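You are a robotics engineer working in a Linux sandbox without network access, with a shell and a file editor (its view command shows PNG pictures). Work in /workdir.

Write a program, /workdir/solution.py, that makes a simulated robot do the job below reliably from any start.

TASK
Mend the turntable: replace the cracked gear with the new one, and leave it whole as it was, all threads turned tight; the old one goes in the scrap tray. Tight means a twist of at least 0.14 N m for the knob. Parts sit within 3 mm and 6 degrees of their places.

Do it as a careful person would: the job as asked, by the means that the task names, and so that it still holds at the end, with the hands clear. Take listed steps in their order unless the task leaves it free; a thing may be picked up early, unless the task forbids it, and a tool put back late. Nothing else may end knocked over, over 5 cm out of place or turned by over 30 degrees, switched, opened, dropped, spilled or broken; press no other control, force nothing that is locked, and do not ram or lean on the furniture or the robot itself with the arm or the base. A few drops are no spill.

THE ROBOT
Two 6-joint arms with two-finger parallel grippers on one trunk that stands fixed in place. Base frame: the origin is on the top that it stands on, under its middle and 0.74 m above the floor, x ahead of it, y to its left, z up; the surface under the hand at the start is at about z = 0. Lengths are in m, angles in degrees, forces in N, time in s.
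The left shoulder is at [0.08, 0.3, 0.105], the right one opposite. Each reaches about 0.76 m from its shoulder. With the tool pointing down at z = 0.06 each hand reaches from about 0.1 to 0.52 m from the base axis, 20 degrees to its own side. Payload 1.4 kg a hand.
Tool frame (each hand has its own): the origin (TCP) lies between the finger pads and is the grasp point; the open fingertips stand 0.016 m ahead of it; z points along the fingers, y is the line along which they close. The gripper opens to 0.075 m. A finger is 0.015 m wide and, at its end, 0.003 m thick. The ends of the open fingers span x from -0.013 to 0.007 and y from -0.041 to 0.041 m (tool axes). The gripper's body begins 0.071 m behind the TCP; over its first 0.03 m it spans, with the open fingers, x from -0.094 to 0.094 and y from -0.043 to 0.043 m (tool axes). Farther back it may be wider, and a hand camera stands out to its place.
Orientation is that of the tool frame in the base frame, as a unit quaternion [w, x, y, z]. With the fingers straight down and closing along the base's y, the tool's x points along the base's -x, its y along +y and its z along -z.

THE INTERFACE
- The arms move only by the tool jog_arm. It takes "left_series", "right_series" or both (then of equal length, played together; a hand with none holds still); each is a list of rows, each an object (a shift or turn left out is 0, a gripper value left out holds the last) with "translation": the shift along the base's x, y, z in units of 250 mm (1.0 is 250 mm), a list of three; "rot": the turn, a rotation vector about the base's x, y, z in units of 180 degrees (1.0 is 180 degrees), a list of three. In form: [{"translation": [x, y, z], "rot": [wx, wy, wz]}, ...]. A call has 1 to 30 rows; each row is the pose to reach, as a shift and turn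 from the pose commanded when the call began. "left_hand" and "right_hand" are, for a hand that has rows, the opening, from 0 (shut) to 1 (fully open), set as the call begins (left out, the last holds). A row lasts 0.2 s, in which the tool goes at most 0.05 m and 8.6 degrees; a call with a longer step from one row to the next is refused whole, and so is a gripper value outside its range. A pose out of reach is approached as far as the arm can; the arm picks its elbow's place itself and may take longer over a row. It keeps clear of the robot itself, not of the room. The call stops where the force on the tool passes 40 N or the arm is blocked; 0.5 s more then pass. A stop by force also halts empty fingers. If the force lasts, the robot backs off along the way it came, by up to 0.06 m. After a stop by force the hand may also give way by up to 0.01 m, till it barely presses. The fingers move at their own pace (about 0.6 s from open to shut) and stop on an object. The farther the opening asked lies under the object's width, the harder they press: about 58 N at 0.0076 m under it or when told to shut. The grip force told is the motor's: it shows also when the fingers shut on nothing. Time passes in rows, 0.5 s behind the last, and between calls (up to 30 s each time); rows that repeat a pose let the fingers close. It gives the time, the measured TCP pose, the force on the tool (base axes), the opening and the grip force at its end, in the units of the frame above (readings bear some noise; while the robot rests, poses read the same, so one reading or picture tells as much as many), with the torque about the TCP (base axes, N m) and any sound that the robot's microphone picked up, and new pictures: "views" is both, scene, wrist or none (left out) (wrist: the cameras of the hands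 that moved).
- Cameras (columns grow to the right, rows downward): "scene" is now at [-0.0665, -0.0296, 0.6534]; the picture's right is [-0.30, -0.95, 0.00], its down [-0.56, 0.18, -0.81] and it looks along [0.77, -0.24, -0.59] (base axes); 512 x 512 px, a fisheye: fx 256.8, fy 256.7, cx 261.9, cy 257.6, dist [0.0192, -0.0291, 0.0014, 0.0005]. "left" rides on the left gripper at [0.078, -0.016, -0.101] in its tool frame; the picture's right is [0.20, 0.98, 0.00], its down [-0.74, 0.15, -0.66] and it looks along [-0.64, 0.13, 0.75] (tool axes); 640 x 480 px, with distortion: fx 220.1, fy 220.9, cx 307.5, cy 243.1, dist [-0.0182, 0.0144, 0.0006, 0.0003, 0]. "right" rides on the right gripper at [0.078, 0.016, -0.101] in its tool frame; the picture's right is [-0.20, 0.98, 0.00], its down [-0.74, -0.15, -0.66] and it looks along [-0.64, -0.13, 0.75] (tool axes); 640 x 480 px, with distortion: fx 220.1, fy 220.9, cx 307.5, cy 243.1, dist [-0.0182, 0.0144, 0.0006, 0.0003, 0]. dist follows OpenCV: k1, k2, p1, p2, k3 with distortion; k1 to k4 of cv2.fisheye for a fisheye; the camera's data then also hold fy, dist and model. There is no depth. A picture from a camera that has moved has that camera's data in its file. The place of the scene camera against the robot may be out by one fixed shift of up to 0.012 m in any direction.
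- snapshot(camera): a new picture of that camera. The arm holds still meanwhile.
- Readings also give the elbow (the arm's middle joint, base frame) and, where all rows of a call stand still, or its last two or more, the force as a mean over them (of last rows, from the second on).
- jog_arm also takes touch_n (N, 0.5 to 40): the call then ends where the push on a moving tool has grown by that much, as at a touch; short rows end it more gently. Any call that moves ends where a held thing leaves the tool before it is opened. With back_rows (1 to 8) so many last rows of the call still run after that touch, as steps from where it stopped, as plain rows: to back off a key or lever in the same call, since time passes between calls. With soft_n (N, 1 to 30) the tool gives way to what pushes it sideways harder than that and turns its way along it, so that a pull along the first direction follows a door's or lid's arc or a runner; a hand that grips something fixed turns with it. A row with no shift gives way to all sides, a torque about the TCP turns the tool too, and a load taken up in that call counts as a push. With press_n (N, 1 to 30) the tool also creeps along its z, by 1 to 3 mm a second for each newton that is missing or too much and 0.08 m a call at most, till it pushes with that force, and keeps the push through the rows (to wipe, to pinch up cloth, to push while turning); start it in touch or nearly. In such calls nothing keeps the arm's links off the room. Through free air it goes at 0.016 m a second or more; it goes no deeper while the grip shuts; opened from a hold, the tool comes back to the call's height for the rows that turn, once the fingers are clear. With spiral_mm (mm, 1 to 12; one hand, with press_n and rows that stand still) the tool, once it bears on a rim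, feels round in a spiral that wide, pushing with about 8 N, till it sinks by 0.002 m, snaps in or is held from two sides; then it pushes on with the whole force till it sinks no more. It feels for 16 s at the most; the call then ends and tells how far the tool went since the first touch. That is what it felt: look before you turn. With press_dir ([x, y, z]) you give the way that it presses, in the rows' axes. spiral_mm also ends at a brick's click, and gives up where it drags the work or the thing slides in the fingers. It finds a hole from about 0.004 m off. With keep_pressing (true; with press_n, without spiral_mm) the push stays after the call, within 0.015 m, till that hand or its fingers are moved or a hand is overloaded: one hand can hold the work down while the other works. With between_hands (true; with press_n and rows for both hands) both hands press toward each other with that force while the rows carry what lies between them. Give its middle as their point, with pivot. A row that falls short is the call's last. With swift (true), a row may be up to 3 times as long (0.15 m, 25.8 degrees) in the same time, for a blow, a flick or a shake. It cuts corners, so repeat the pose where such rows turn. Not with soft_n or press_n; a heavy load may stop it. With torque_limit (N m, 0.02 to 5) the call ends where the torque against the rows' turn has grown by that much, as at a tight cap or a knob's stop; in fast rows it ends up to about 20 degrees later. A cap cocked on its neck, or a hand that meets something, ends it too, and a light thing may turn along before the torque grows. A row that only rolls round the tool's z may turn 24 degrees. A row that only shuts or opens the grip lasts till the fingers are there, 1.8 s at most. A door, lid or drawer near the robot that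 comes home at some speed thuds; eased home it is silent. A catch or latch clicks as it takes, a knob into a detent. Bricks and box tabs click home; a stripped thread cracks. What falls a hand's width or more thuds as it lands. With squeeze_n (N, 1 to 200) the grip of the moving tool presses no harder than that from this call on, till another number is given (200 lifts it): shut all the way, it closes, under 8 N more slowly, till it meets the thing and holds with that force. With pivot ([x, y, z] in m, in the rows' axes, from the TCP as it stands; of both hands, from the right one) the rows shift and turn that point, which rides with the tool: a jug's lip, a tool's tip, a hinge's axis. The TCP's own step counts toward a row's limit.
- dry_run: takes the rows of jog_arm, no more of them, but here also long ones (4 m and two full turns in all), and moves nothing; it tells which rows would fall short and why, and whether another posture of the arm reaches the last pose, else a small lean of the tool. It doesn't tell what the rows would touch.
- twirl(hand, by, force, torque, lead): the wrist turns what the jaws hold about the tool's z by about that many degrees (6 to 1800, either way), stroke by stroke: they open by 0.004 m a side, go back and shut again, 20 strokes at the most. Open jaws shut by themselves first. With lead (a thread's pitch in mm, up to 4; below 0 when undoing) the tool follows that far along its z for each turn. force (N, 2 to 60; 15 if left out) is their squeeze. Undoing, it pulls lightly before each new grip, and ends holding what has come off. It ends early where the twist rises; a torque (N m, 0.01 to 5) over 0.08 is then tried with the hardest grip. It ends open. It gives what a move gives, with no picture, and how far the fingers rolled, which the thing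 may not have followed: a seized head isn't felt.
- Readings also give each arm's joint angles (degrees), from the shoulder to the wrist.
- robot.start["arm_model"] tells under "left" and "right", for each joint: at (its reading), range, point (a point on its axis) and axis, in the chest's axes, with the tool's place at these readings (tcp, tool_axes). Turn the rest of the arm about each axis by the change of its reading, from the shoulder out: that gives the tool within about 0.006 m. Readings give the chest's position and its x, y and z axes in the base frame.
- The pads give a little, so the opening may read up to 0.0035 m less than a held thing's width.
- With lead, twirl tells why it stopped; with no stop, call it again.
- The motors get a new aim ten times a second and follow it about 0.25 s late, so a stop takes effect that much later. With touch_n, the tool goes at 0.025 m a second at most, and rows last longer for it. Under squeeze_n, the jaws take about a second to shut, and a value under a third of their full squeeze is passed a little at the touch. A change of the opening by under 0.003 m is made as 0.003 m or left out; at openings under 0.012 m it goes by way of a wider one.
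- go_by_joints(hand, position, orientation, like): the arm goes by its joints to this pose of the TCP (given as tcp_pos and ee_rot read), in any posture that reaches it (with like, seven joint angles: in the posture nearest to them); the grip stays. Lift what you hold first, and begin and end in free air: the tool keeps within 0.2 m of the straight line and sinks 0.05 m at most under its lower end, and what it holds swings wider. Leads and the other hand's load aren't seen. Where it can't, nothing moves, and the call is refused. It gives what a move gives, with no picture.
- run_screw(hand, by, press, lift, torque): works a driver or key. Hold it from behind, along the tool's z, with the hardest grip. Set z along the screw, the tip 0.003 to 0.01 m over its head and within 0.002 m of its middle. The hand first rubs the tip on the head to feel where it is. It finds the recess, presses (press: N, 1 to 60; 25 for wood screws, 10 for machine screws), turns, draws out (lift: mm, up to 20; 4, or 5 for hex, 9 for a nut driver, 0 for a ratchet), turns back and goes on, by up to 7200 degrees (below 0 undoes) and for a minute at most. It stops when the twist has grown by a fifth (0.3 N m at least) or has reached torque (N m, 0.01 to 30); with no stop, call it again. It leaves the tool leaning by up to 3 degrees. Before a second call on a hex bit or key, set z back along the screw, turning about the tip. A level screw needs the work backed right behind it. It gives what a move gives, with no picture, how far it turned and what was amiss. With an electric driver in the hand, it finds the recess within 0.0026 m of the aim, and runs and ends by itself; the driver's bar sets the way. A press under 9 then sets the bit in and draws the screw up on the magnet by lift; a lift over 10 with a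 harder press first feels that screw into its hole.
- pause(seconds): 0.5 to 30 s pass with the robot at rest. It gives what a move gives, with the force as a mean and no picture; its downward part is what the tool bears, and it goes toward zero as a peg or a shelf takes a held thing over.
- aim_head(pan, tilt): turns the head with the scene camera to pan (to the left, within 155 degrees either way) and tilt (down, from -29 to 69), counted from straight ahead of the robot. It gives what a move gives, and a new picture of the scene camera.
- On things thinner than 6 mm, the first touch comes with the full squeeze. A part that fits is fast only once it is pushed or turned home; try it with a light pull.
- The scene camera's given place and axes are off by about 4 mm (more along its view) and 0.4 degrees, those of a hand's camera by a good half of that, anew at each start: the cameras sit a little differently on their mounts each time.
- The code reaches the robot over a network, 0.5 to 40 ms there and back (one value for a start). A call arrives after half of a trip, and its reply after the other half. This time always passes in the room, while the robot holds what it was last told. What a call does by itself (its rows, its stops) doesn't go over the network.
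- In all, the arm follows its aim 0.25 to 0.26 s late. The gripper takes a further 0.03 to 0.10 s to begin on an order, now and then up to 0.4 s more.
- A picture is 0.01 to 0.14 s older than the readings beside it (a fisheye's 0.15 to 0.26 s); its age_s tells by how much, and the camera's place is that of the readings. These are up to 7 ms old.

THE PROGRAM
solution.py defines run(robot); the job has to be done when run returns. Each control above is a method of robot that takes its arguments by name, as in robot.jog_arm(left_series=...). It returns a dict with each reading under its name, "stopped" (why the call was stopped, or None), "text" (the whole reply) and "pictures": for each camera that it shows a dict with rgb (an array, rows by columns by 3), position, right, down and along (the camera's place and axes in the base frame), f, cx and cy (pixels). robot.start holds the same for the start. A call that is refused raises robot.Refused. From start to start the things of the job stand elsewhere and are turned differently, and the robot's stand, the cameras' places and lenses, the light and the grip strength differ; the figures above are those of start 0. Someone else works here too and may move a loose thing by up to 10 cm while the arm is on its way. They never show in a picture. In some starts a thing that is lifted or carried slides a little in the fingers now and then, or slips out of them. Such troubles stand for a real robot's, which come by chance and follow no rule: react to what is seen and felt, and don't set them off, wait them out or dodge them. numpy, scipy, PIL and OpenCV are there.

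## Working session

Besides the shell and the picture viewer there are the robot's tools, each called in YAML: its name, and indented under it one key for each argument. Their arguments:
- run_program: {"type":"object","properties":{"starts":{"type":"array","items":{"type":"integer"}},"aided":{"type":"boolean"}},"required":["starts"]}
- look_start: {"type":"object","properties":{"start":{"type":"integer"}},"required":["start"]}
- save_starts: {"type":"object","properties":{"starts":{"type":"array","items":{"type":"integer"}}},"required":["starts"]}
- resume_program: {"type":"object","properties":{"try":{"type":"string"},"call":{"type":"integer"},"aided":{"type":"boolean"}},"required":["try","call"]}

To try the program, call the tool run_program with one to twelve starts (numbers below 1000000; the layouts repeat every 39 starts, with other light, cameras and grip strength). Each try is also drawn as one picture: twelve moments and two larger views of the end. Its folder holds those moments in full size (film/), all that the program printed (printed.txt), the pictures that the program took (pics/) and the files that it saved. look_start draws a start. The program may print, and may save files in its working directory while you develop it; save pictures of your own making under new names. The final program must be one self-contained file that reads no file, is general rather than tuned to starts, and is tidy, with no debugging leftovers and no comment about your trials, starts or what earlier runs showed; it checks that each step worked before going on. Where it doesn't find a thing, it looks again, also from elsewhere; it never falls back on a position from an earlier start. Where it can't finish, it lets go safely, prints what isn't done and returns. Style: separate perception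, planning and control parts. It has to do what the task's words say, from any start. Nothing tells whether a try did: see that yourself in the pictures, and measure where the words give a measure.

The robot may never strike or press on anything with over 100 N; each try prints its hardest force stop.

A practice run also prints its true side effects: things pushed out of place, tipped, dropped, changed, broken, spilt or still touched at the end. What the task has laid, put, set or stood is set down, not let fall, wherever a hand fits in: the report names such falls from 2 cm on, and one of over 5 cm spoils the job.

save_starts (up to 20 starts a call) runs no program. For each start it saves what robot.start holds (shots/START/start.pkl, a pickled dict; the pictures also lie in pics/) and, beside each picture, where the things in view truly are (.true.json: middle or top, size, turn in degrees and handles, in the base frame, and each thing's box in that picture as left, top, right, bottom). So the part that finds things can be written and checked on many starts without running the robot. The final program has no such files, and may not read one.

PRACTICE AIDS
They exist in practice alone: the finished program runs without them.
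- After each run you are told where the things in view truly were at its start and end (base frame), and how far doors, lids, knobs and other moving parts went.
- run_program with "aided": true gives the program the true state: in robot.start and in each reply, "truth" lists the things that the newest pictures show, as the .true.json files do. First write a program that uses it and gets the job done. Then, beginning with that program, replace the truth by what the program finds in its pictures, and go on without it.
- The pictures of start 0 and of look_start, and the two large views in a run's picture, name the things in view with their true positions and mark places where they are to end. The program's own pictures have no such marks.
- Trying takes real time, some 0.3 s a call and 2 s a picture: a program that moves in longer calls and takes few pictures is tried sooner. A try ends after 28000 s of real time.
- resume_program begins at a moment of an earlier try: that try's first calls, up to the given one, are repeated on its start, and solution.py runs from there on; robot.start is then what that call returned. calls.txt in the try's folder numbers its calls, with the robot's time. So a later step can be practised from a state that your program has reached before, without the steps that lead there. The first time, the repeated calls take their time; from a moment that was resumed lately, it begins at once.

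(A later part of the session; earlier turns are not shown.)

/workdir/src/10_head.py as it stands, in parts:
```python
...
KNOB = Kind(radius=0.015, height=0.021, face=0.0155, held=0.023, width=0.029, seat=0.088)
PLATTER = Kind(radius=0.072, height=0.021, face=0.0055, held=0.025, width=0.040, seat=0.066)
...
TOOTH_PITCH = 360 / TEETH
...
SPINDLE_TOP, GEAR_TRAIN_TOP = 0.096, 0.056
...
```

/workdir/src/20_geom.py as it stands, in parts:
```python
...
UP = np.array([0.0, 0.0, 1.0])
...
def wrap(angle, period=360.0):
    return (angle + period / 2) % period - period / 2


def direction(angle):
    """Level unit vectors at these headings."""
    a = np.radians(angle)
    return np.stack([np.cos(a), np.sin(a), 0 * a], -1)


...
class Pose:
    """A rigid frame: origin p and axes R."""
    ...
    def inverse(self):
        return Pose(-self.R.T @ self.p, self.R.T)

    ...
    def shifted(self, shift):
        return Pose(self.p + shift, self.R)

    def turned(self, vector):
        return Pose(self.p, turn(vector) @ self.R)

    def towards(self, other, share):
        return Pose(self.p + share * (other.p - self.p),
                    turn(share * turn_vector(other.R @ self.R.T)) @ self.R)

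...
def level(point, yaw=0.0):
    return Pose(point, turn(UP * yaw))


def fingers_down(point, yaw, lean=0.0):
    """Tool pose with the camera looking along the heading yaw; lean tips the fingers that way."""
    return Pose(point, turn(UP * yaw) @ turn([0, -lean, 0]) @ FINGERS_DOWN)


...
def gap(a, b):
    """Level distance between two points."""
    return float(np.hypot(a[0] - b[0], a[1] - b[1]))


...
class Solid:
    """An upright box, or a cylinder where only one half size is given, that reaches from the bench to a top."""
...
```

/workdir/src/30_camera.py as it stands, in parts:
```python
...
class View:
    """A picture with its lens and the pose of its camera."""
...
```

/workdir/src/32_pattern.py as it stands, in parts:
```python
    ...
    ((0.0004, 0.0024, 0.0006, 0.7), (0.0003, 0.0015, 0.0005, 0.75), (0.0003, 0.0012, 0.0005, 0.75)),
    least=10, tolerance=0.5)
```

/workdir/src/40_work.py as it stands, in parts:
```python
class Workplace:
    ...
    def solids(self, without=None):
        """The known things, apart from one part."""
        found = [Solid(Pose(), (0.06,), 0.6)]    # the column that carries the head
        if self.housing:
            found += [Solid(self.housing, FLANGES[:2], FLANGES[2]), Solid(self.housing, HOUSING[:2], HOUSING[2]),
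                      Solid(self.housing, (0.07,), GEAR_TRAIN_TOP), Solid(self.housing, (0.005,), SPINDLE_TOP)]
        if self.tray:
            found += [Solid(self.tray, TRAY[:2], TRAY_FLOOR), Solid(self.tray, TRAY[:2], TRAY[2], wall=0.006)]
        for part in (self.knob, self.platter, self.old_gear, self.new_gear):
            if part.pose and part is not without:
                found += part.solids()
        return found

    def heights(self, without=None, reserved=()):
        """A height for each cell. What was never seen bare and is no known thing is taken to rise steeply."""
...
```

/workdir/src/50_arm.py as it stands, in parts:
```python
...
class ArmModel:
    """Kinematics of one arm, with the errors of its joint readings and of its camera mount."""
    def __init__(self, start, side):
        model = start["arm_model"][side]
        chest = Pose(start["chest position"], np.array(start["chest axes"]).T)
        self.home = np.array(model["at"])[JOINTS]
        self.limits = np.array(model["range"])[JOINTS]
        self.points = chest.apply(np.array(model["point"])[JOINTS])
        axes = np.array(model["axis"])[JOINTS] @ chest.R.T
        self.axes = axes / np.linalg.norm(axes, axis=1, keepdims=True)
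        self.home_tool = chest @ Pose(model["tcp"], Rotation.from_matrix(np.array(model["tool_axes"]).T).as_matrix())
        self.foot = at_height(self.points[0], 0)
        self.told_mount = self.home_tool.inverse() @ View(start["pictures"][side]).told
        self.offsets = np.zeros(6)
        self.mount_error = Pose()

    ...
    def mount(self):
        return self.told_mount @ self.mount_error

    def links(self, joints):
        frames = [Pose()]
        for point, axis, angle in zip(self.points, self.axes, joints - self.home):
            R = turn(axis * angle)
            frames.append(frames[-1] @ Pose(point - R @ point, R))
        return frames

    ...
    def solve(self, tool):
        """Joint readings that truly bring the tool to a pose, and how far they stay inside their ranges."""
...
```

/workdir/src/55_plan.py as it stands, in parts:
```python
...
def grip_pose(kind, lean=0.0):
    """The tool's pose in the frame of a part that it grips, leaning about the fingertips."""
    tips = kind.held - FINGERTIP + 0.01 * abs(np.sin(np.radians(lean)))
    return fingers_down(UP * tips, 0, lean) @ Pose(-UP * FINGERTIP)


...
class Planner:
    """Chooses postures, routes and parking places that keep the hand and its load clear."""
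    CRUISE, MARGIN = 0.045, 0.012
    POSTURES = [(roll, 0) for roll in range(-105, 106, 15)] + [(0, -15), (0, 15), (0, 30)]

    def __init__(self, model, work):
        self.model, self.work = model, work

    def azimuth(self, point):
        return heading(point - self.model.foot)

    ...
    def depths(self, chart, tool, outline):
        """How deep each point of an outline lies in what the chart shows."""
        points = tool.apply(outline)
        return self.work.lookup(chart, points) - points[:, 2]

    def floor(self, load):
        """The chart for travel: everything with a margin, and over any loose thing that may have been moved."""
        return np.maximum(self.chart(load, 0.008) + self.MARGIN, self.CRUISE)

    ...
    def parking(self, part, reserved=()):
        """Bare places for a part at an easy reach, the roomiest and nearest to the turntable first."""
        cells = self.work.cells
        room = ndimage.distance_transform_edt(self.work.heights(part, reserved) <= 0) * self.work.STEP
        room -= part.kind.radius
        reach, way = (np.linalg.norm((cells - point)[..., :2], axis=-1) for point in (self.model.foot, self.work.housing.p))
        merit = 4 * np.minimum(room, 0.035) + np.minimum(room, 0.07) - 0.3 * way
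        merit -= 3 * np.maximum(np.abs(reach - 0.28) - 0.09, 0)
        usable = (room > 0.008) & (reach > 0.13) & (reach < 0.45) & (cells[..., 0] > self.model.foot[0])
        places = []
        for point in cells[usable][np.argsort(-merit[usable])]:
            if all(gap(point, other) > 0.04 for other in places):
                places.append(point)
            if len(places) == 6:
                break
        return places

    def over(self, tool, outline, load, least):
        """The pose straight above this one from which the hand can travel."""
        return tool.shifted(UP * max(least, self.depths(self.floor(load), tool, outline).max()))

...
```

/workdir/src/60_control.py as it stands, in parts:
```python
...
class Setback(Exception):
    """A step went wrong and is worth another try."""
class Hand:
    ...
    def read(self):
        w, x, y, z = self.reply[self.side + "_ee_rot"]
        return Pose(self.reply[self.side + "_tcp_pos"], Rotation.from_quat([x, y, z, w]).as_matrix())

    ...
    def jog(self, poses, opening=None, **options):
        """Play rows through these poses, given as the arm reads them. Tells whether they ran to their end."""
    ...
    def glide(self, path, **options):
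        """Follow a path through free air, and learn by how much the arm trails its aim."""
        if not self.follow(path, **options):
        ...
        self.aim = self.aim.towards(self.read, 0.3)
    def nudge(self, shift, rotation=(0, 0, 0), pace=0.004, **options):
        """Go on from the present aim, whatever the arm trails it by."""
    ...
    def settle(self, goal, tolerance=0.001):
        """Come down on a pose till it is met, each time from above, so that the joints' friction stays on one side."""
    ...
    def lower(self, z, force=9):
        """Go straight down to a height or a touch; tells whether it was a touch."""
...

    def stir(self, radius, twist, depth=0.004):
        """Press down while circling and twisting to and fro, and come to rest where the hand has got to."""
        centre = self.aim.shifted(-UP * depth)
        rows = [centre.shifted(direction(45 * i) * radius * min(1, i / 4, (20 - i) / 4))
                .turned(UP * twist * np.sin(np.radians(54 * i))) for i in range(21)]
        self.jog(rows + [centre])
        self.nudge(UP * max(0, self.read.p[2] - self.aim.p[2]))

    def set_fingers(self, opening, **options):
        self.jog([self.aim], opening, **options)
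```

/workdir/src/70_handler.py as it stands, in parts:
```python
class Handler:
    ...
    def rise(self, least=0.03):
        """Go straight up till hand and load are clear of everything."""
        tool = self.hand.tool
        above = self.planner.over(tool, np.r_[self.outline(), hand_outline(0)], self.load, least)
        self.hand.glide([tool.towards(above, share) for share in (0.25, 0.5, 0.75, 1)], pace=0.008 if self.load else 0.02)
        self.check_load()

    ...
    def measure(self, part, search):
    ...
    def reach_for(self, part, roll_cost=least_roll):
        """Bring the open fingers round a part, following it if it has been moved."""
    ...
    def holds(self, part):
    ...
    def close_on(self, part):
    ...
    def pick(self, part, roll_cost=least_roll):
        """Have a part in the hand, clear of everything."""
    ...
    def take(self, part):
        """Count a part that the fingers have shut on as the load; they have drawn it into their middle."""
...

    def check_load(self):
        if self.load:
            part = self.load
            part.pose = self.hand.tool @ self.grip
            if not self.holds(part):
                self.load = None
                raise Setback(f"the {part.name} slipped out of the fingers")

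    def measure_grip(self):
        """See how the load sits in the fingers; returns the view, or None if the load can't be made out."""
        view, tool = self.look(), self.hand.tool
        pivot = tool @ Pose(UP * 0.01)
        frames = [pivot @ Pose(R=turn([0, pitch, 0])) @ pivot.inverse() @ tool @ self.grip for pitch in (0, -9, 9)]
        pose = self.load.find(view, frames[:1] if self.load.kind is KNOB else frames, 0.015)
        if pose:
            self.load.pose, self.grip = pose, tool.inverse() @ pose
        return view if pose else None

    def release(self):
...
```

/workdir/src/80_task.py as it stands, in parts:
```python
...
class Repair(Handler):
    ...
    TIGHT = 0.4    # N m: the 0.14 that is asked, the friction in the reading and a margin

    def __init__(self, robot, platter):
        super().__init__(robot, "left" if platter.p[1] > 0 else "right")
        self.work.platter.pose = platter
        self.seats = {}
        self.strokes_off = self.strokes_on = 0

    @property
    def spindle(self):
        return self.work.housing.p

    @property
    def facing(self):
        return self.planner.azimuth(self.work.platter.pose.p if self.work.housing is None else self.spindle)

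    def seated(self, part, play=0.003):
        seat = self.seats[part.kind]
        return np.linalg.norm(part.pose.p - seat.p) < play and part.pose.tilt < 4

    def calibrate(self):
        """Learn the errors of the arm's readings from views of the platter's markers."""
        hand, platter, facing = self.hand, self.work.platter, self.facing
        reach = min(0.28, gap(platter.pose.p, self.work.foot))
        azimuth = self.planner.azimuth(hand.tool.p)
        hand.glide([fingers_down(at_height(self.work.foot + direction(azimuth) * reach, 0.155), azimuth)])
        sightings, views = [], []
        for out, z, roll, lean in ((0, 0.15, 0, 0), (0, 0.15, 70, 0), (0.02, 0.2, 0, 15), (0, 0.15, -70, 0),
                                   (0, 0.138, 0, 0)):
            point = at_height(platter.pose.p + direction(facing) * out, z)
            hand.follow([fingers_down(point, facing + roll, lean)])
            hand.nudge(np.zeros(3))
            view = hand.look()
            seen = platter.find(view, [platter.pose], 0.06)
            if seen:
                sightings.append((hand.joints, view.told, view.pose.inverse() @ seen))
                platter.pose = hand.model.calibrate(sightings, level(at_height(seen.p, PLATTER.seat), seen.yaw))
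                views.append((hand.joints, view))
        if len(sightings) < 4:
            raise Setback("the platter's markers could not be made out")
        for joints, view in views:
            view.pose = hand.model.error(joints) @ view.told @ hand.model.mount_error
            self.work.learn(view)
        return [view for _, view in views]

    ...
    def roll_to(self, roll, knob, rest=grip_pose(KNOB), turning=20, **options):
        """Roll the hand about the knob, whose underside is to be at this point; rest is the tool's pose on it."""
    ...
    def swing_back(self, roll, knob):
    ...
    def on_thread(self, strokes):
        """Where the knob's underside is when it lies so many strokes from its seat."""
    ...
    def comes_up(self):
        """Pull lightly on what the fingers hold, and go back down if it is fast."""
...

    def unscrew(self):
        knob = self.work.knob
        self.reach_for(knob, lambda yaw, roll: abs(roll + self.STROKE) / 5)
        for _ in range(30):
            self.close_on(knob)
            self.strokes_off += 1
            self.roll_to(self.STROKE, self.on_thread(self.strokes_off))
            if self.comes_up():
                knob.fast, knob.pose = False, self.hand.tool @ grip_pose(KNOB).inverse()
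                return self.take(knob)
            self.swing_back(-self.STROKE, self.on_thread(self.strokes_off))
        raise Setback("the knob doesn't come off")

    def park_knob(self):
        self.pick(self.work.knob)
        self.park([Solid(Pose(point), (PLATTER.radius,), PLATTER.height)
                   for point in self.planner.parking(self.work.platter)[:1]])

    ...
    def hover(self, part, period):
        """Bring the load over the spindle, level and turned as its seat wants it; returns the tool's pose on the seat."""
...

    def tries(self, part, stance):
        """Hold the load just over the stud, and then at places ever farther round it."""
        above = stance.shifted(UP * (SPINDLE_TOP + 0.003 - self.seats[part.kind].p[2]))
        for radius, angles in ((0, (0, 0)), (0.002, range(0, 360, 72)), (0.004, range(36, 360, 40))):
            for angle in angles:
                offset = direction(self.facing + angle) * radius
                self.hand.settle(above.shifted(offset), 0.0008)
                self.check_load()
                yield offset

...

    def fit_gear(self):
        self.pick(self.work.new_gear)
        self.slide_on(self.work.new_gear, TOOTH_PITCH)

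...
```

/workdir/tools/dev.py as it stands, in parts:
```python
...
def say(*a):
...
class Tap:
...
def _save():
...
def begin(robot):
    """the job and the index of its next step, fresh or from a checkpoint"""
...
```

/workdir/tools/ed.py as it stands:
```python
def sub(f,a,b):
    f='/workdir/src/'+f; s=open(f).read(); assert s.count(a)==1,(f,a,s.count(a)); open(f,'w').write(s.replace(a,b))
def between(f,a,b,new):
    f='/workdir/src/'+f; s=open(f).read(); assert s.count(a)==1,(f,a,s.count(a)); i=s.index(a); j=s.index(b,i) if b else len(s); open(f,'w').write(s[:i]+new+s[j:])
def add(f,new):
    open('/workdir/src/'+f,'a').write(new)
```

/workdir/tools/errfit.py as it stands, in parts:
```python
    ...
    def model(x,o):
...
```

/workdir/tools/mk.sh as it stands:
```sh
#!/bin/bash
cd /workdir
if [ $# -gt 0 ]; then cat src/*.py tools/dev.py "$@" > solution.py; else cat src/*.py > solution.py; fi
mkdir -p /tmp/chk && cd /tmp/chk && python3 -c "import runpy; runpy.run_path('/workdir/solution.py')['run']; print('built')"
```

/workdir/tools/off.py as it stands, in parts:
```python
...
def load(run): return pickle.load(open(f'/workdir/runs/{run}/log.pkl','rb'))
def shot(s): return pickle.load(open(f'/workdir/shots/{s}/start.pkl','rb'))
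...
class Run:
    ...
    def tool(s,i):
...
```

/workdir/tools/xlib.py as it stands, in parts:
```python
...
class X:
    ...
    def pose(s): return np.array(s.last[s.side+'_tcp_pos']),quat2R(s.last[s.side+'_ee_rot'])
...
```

```bash
cd /workdir && cp -r src bak/src2 && cat > /tmp/e1.py <<'EOF'
exec(open('/workdir/tools/ed.py').read())
between('80_task.py','    def seated(','    def calibrate','''    def seated(self, part):
        seat = self.seats[part.kind].p
        return gap(part.pose.p, seat) < 0.003 and abs(part.pose.p[2] - seat[2]) < 0.005 and part.pose.tilt < 4

''')
sub('32_pattern.py','least=10, tolerance=0.5)','least=7, tolerance=1.0)')
between('50_arm.py','    @property\n    def mount(','    def links','')
sub('50_arm.py','''        self.told_mount = self.home_tool.inverse() @ View(start["pictures"][side]).told\n''','')
between('60_control.py','    def stir(','    def set_fingers','''    def tap(self, rest, depth, twist):
        """Lift a little above an aim at which the load just bears, then press below it, twisting to and fro."""
        pressing = [rest.shifted(-UP * depth).turned(UP * twist * sense) for sense in (0, 1, 0, -1, 0, 0)]
        self.jog([rest.shifted(UP * rise) for rise in (0.004, 0.004, 0.001, -0.002)] + pressing)

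''')
EOF
python3 /tmp/e1.py; grep -n told_mount src/* tools/*.py; cat tools/x7.py; ls runs/021_start4/film
```

```text
def main(robot):
    job,first=begin(robot); h=job.hand; w=job.work
    def tr(n,tag=''):
        h.look(); k=robot.thing(n); p=robot.thing('marker platter'); say('>',tag,n,k and (k['centre'],k['yaw'],k['tilt']),p and (p['centre'],p['yaw']),fmt(h.tool)); return k
    st=job.stance
    above=st.shifted(UP*(SPINDLE_TOP+0.003-KNOB.seat))
    rest=job.grip.inverse(); rest=level((0,0,0),-tool_yaw(rest))@rest
    h.settle(above,0.0008); h.lower(st.p[2],8)
    z=0.094
    job.roll_to(-90,z,rest); job.load=None
    for i in range(1,10):
        job.swing_back(90,z-0.0005*i); job.close_on_knob(); job.roll_to(-90,z-0.0005*(i+1),torque_limit=0.3)
    tr('knob','fast'); checkpoint(job,robot,7)
    for i in range(10,16):
        job.swing_back(90,max(z-0.0005*i,0.088)); job.close_on_knob()
        ok=job.roll_to(-90,max(z-0.0005*(i+1),0.088),turning=8,torque_limit=0.2); tr('knob','slow %d'%i)
        if not ok: break
    for i in range(25):
        h.nudge(np.zeros(3),-UP*2.9)
        if i%3==0: tr('knob')
def run(robot):
    try: main(Tap(robot))
    finally: _save()
00_0s.png
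01_7s.png
02_29s.png
03_45s.png
04_62s.png
05_79s.png
06_101s.png
07_123s.png
08_145s.png
09_165s.png
10_193s.png
11_214s.png
```

View /workdir/runs/021_start4/film.png

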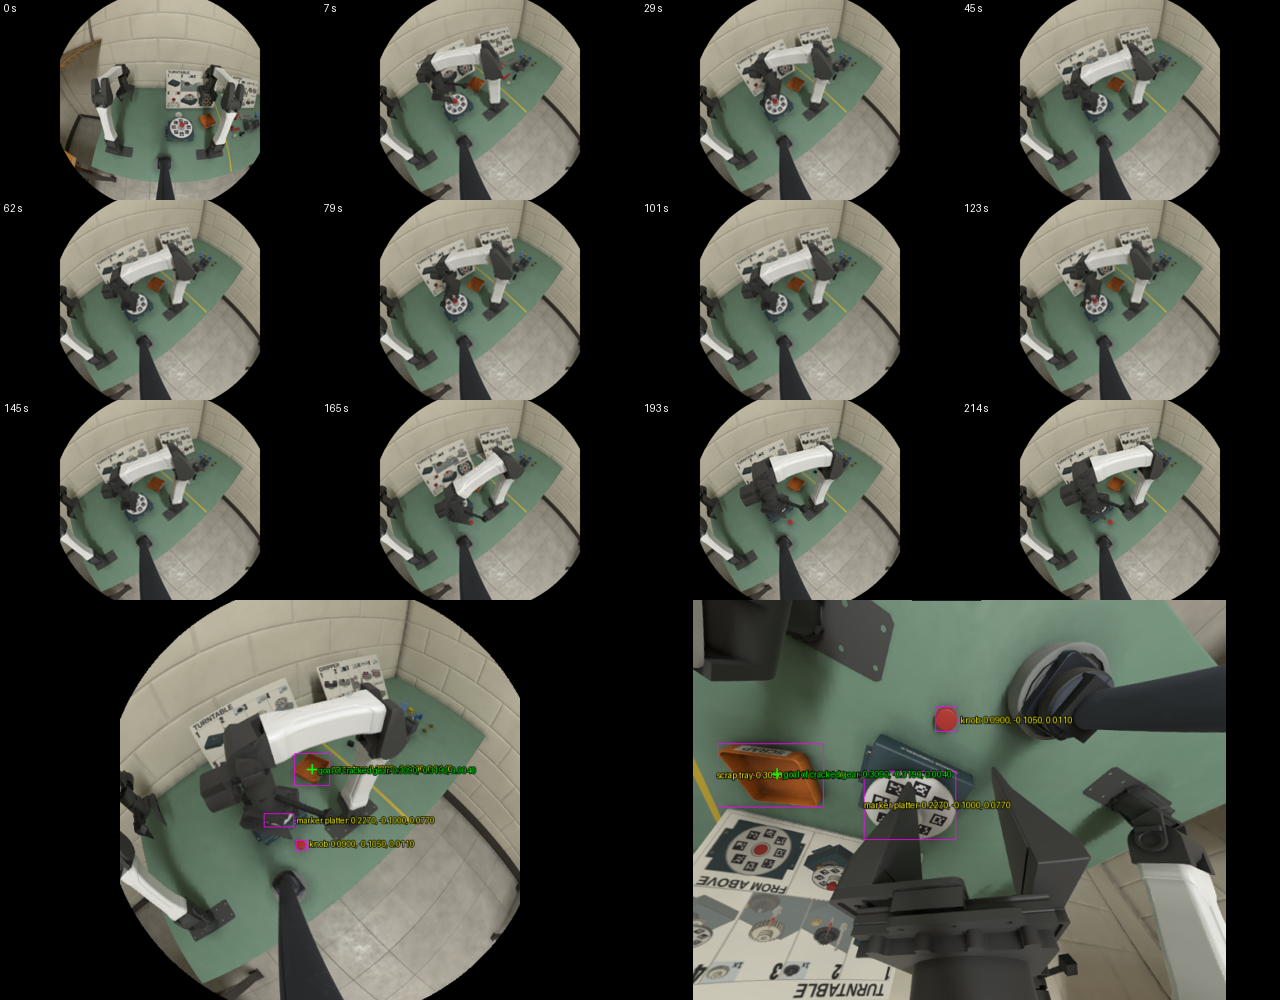

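```bash
cd /workdir && cat > tools/x7.py <<'EOF'
def main(robot):
    job,first=begin(robot); h=job.hand; w=job.work
    part,period=(w.platter,360) if first==7 else (w.new_gear,TOOTH_PITCH)
    job.pick(part, (lambda yaw, roll: abs(wrap(yaw - part.pose.yaw + job.seats[PLATTER].yaw - job.facing)) / 30) if first==7 else least_roll)
    stance=job.hover(part,period); seat=job.seats[part.kind].p[2]
    above=stance.shifted(UP*(SPINDLE_TOP+0.003-seat))
    def z(): return h.tool.p[2]-stance.p[2]+seat
    rng=np.random.default_rng(1)
    for trial in range(14):
        off=direction(trial*137.5)*0.0012*np.sqrt(trial/7)
        h.settle(above.shifted(off),0.0008); p0=h.tool.p-stance.p
        touched=h.lower(stance.p[2]+0.076-seat,12); res=['%.1f'%(z()*1e3)]; p1=h.tool.p-stance.p
        if touched and z()<SPINDLE_TOP-0.004:
            rest=h.aim; zs=z()
            for radius,angle in [(0,0)]+[(0.002,a) for a in (0,120,240)]+[(0.003,a) for a in (60,180,300)]:
                h.tap(rest.shifted(direction(job.facing+angle)*radius),0.006,7)
                res.append('%.1f(%.0fN %.1f %.1f)'%(z()*1e3,h.reply[h.side+'_contact_force'][2],*((h.tool.p-stance.p)[:2]*1e3)))
                if z()<zs-0.003: break
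        say('>> T',trial,np.round(p0[:2]*1e3,1),np.round(p1[:2]*1e3,1),*res,np.round((h.tool.p-stance.p)[:2]*1e3,1))
        h.nudge(UP*(SPINDLE_TOP+0.015-z()),pace=0.006); h.aim=h.aim.towards(h.read,0.3)
def run(robot):
    try: main(Tap(robot))
    finally: _save()
EOF
tools/mk.sh tools/x7.py; echo "021_start10 175" > resume.txt
```

```text
built
```

resume_program:
  try: "021_start10"
  call: 175
  aided: true

```text
start 10: the program ran to its end; ended at 368 s after 85 calls; force stops 0; side effects: turn platter is still touched; picture: runs/022_start10/film.png
truly, at the start (base frame, m): new gear middle [0.274, -0.381, 0.01], turned 72.0 degrees; marker platter middle [0.267, -0.158, 0.077], turned -45.0 degrees; knob middle [0.267, -0.158, 0.098], turned -45.0 degrees; scrap tray top [0.413, -0.304, 0.004], turned -66.0 degrees; scrap tray middle [0.413, -0.304, 0.014], turned -66.0 degrees; pinion middle [0.535, -0.511, 0.009], turned 45.0 degrees; rubber pad middle [0.638, -0.402, 0.012], turned -30.0 degrees; leaflet middle [0.52, -0.004, 0.133], turned -52.0 degrees; servo middle [0.591, -0.569, 0.025], turned -33.0 degrees; gripper finger middle [0.701, -0.451, 0.043], turned -55.0 degrees
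truly, at the end (base frame, m): marker platter middle [0.27, -0.155, 0.119], turned -45.0 degrees; knob middle [0.08, -0.113, 0.011], turned 24.0 degrees; cracked gear middle [0.414, -0.302, 0.014], turned -79.0 degrees; scrap tray top [0.413, -0.304, 0.004], turned -66.0 degrees; scrap tray middle [0.413, -0.304, 0.014], turned -66.0 degrees; leaflet middle [0.52, -0.004, 0.133], turned -52.0 degrees
```

```bash
cd /workdir && grep -E '>> T|> grip' runs/022_start10/dev.txt | cut -c1-330
```

```text
>> T 0 [-0.3 -0.5] [ 0.  -0.1] 76.6 [ 0.  -0.1]
>> T 1 [-0.3  0.9] [-0.4  1.1] 76.4 [-0.4  1.1]
>> T 2 [ 0.1 -1.3] [-0.8 -1.7] 87.6 86.8(14N -1.6 -0.7) 81.3(-2N 0.4 0.8) [0.4 0.8]
>> T 3 [0.3 0.8] [-0.3  1.3] 76.5 [-0.3  1.3]
>> T 4 [-1.  -0.9] [-1. -1.] 87.8 81.8(-0N -0.5 0.9) [-0.5  0.9]
>> T 5 [ 0.3 -0. ] [ 0.6 -0.2] 76.5 [ 0.6 -0.2]
>> T 6 [0.1 0.8] [-2.1  0. ] 87.9 81.7(-1N -0.5 0.6) [-0.5  0.6]
>> T 7 [-0.7 -1.7] [-1.6 -2.1] 95.7 [-1.6 -2.1]
>> T 8 [0.8 0.5] [-0.1  0.6] 78.2 [-0.1  0.6]
>> T 9 [-1.7  0.6] [-2.2  0.3] 87.8 81.8(-1N -1.3 1.3) [-1.3  1.3]
>> T 10 [ 0.8 -1.8] [-0.5 -1.7] 87.6 81.4(0N -0.3 0.2) [-0.3  0.2]
>> T 11 [0.9 1. ] [0.  0.5] 76.1 [0.  0.5]
>> T 12 [-0.7 -0.2] [-1.5 -0.6] 87.6 81.1(-2N -1.3 1.3) [-1.3  1.3]
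>> T 13 [ 1.4 -0.1] [ 0.6 -0.3] 87.9 81.7(-4N 0.1 0.7) [0.1 0.7]
```

```bash
cd /workdir && cat > /tmp/e1.py <<'EOF'
exec(open('/workdir/tools/ed.py').read())
between('80_task.py','    def tries(','    def fit_gear','''    def ring(self, radius, count):
        return list(direction(self.facing + np.arange(count) * 360 / count) * radius)

    def tries(self, part, stance):
        """Hold the load just over the stud, and then at places ever farther round it."""
        above = stance.shifted(UP * (SPINDLE_TOP + 0.003 - self.seats[part.kind].p[2]))
        for offset in self.ring(0, 2) + self.ring(0.002, 5) + self.ring(0.004, 9):
            self.hand.settle(above.shifted(offset), 0.0008)
            self.check_load()
            yield offset

    def coax(self):
        """Work the load past an edge that it has caught on."""
        hand = self.hand
        rest, z = hand.aim, hand.tool.p[2]
        for offset in self.ring(0, 1) + self.ring(0.002, 3) + self.ring(0.003, 4):
            hand.tap(rest.shifted(offset), 0.006, TOOTH_PITCH / 2)
            self.check_load()
            if hand.tool.p[2] < z - 0.003:
                break
        hand.nudge(hand.read.p - hand.aim.p)

    def slide_on(self, part, period):
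        hand, stance = self.hand, self.hover(part, period)
        stud = SPINDLE_TOP - self.seats[part.kind].p[2]
        for _ in self.tries(part, stance):
            hand.lower(stance.p[2] - 0.004, 12)
            if hand.tool.p[2] - stance.p[2] < stud - 0.004:
                break
        for _ in range(3):
            self.check_load()
            if 0.003 < hand.tool.p[2] - stance.p[2] < stud - 0.004:
                self.coax()
                hand.lower(stance.p[2] - 0.004, 14)
        if hand.tool.p[2] - stance.p[2] > 0.003:
            raise Setback(f"the {part.name} didn't go down the spindle")
        self.release()
        if not (self.measure(part, 0.01) and self.seated(part)):
            raise Setback(f"the {part.name} doesn't sit in its place")

''')
between('80_task.py','    def unscrew(','    def park_knob','''    def unscrew(self):
        knob = self.work.knob
        self.reach_for(knob, lambda yaw, roll: abs(roll + self.STROKE) / 5)
        for _ in range(30):
            self.close_on(knob)
            self.strokes_off += 1
            knob.pose = level(self.on_thread(self.strokes_off))
            free = self.roll_to(self.STROKE, knob.pose.p) and self.comes_up()
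            self.check_hold(knob)
            if free:
                knob.fast, knob.pose = False, self.hand.tool @ grip_pose(KNOB).inverse()
                return self.take(knob)
            self.swing_back(-self.STROKE, knob.pose.p)
        raise Setback("the knob doesn't come off")

''')
between('70_handler.py','    def check_load(','    def measure_grip','''    def check_hold(self, part):
        if not self.holds(part):
            self.load = None
            raise Setback(f"the {part.name} slipped out of the fingers")

    def check_load(self):
        if self.load:
            self.load.pose = self.hand.tool @ self.grip
            self.check_hold(self.load)

''')
sub('40_work.py','''found = [Solid(Pose(), (0.06,), 0.6)]    # the column that carries the head''','''found = [Solid(Pose(), (0.065,), 0.08), Solid(Pose(), (0.03,), 0.6)]    # the column that carries the head''')
between('55_plan.py','        cells = self.work.cells\n','        places = []','''        cells, heights = self.work.cells, self.work.heights(part, reserved)
        room, headroom = (ndimage.distance_transform_edt(heights <= top) * self.work.STEP for top in (0, SPINDLE_TOP))
        room -= part.kind.radius
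        reach, way = (np.hypot(*(cells - point).T[:2]).T for point in (self.model.foot, self.work.housing.p))
        merit = 4 * np.minimum(room, 0.035) + np.minimum(room, 0.07) + 2 * np.minimum(headroom, 0.14) - 0.3 * way
        merit -= 3 * np.maximum(np.abs(reach - 0.28) - 0.09, 0)
        usable = (room > 0.008) & (reach > 0.13) & (reach < 0.45) & (cells[..., 0] > self.model.foot[0])
''')
sub('55_plan.py','''        return tool.shifted(UP * max(least, self.depths(self.floor(load), tool, outline).max()))''','''        return tool.shifted(UP * max(least, self.depths(self.floor(load), tool, outline).max()))''')
sub('70_handler.py','''        self.hand.glide([tool.towards(above, share) for share in (0.25, 0.5, 0.75, 1)], pace=0.008 if self.load else 0.02)''','''        above.p[2] = min(above.p[2], max(self.planner.CEILING, tool.p[2]))
        self.hand.glide([tool.towards(above, i / 4) for i in range(1, 5)], pace=0.008 if self.load else 0.02)''')
sub('55_plan.py','CRUISE, MARGIN = 0.045, 0.012','CRUISE, CEILING, MARGIN = 0.045, 0.17, 0.012')
EOF
python3 /tmp/e1.py; tools/mk.sh tools/x6.py; python3 - <<'EOF'
exec(open('/workdir/tools/off.py').read())
m=ArmModel(shot(0),'right')
for r in (0.13,0.18,0.22,0.26,0.3,0.35,0.4,0.45,0.5):
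    zs=[z for z in np.arange(0.0,0.4,0.005) if m.solve(fingers_down(m.foot+[r,0,z],0))[1]>1]
    print(r, zs and (round(min(zs),3),round(max(zs),3)))
print(m.limits)
EOF
```

```text
built
0.13 (np.float64(0.0), np.float64(0.155))
0.18 (np.float64(0.0), np.float64(0.17))
0.22 (np.float64(0.0), np.float64(0.175))
0.26 (np.float64(0.0), np.float64(0.17))
0.3 (np.float64(0.0), np.float64(0.16))
0.35 (np.float64(0.0), np.float64(0.14))
0.4 (np.float64(0.0), np.float64(0.105))
0.45 (np.float64(0.0), np.float64(0.045))
0.5 []
[[-148.  173.]
 [ -88.  118.]
 [   2.  175.]
 [ -88.   88.]
 [   2.  178.]
 [-118.  118.]]
```

```bash
cd /workdir && sed -i 's/CRUISE, CEILING, MARGIN = 0.045, 0.17, 0.012/CRUISE, CEILING, MARGIN = 0.045, 0.15, 0.012/' src/55_plan.py && tools/mk.sh tools/x6.py
```

```text
built
```

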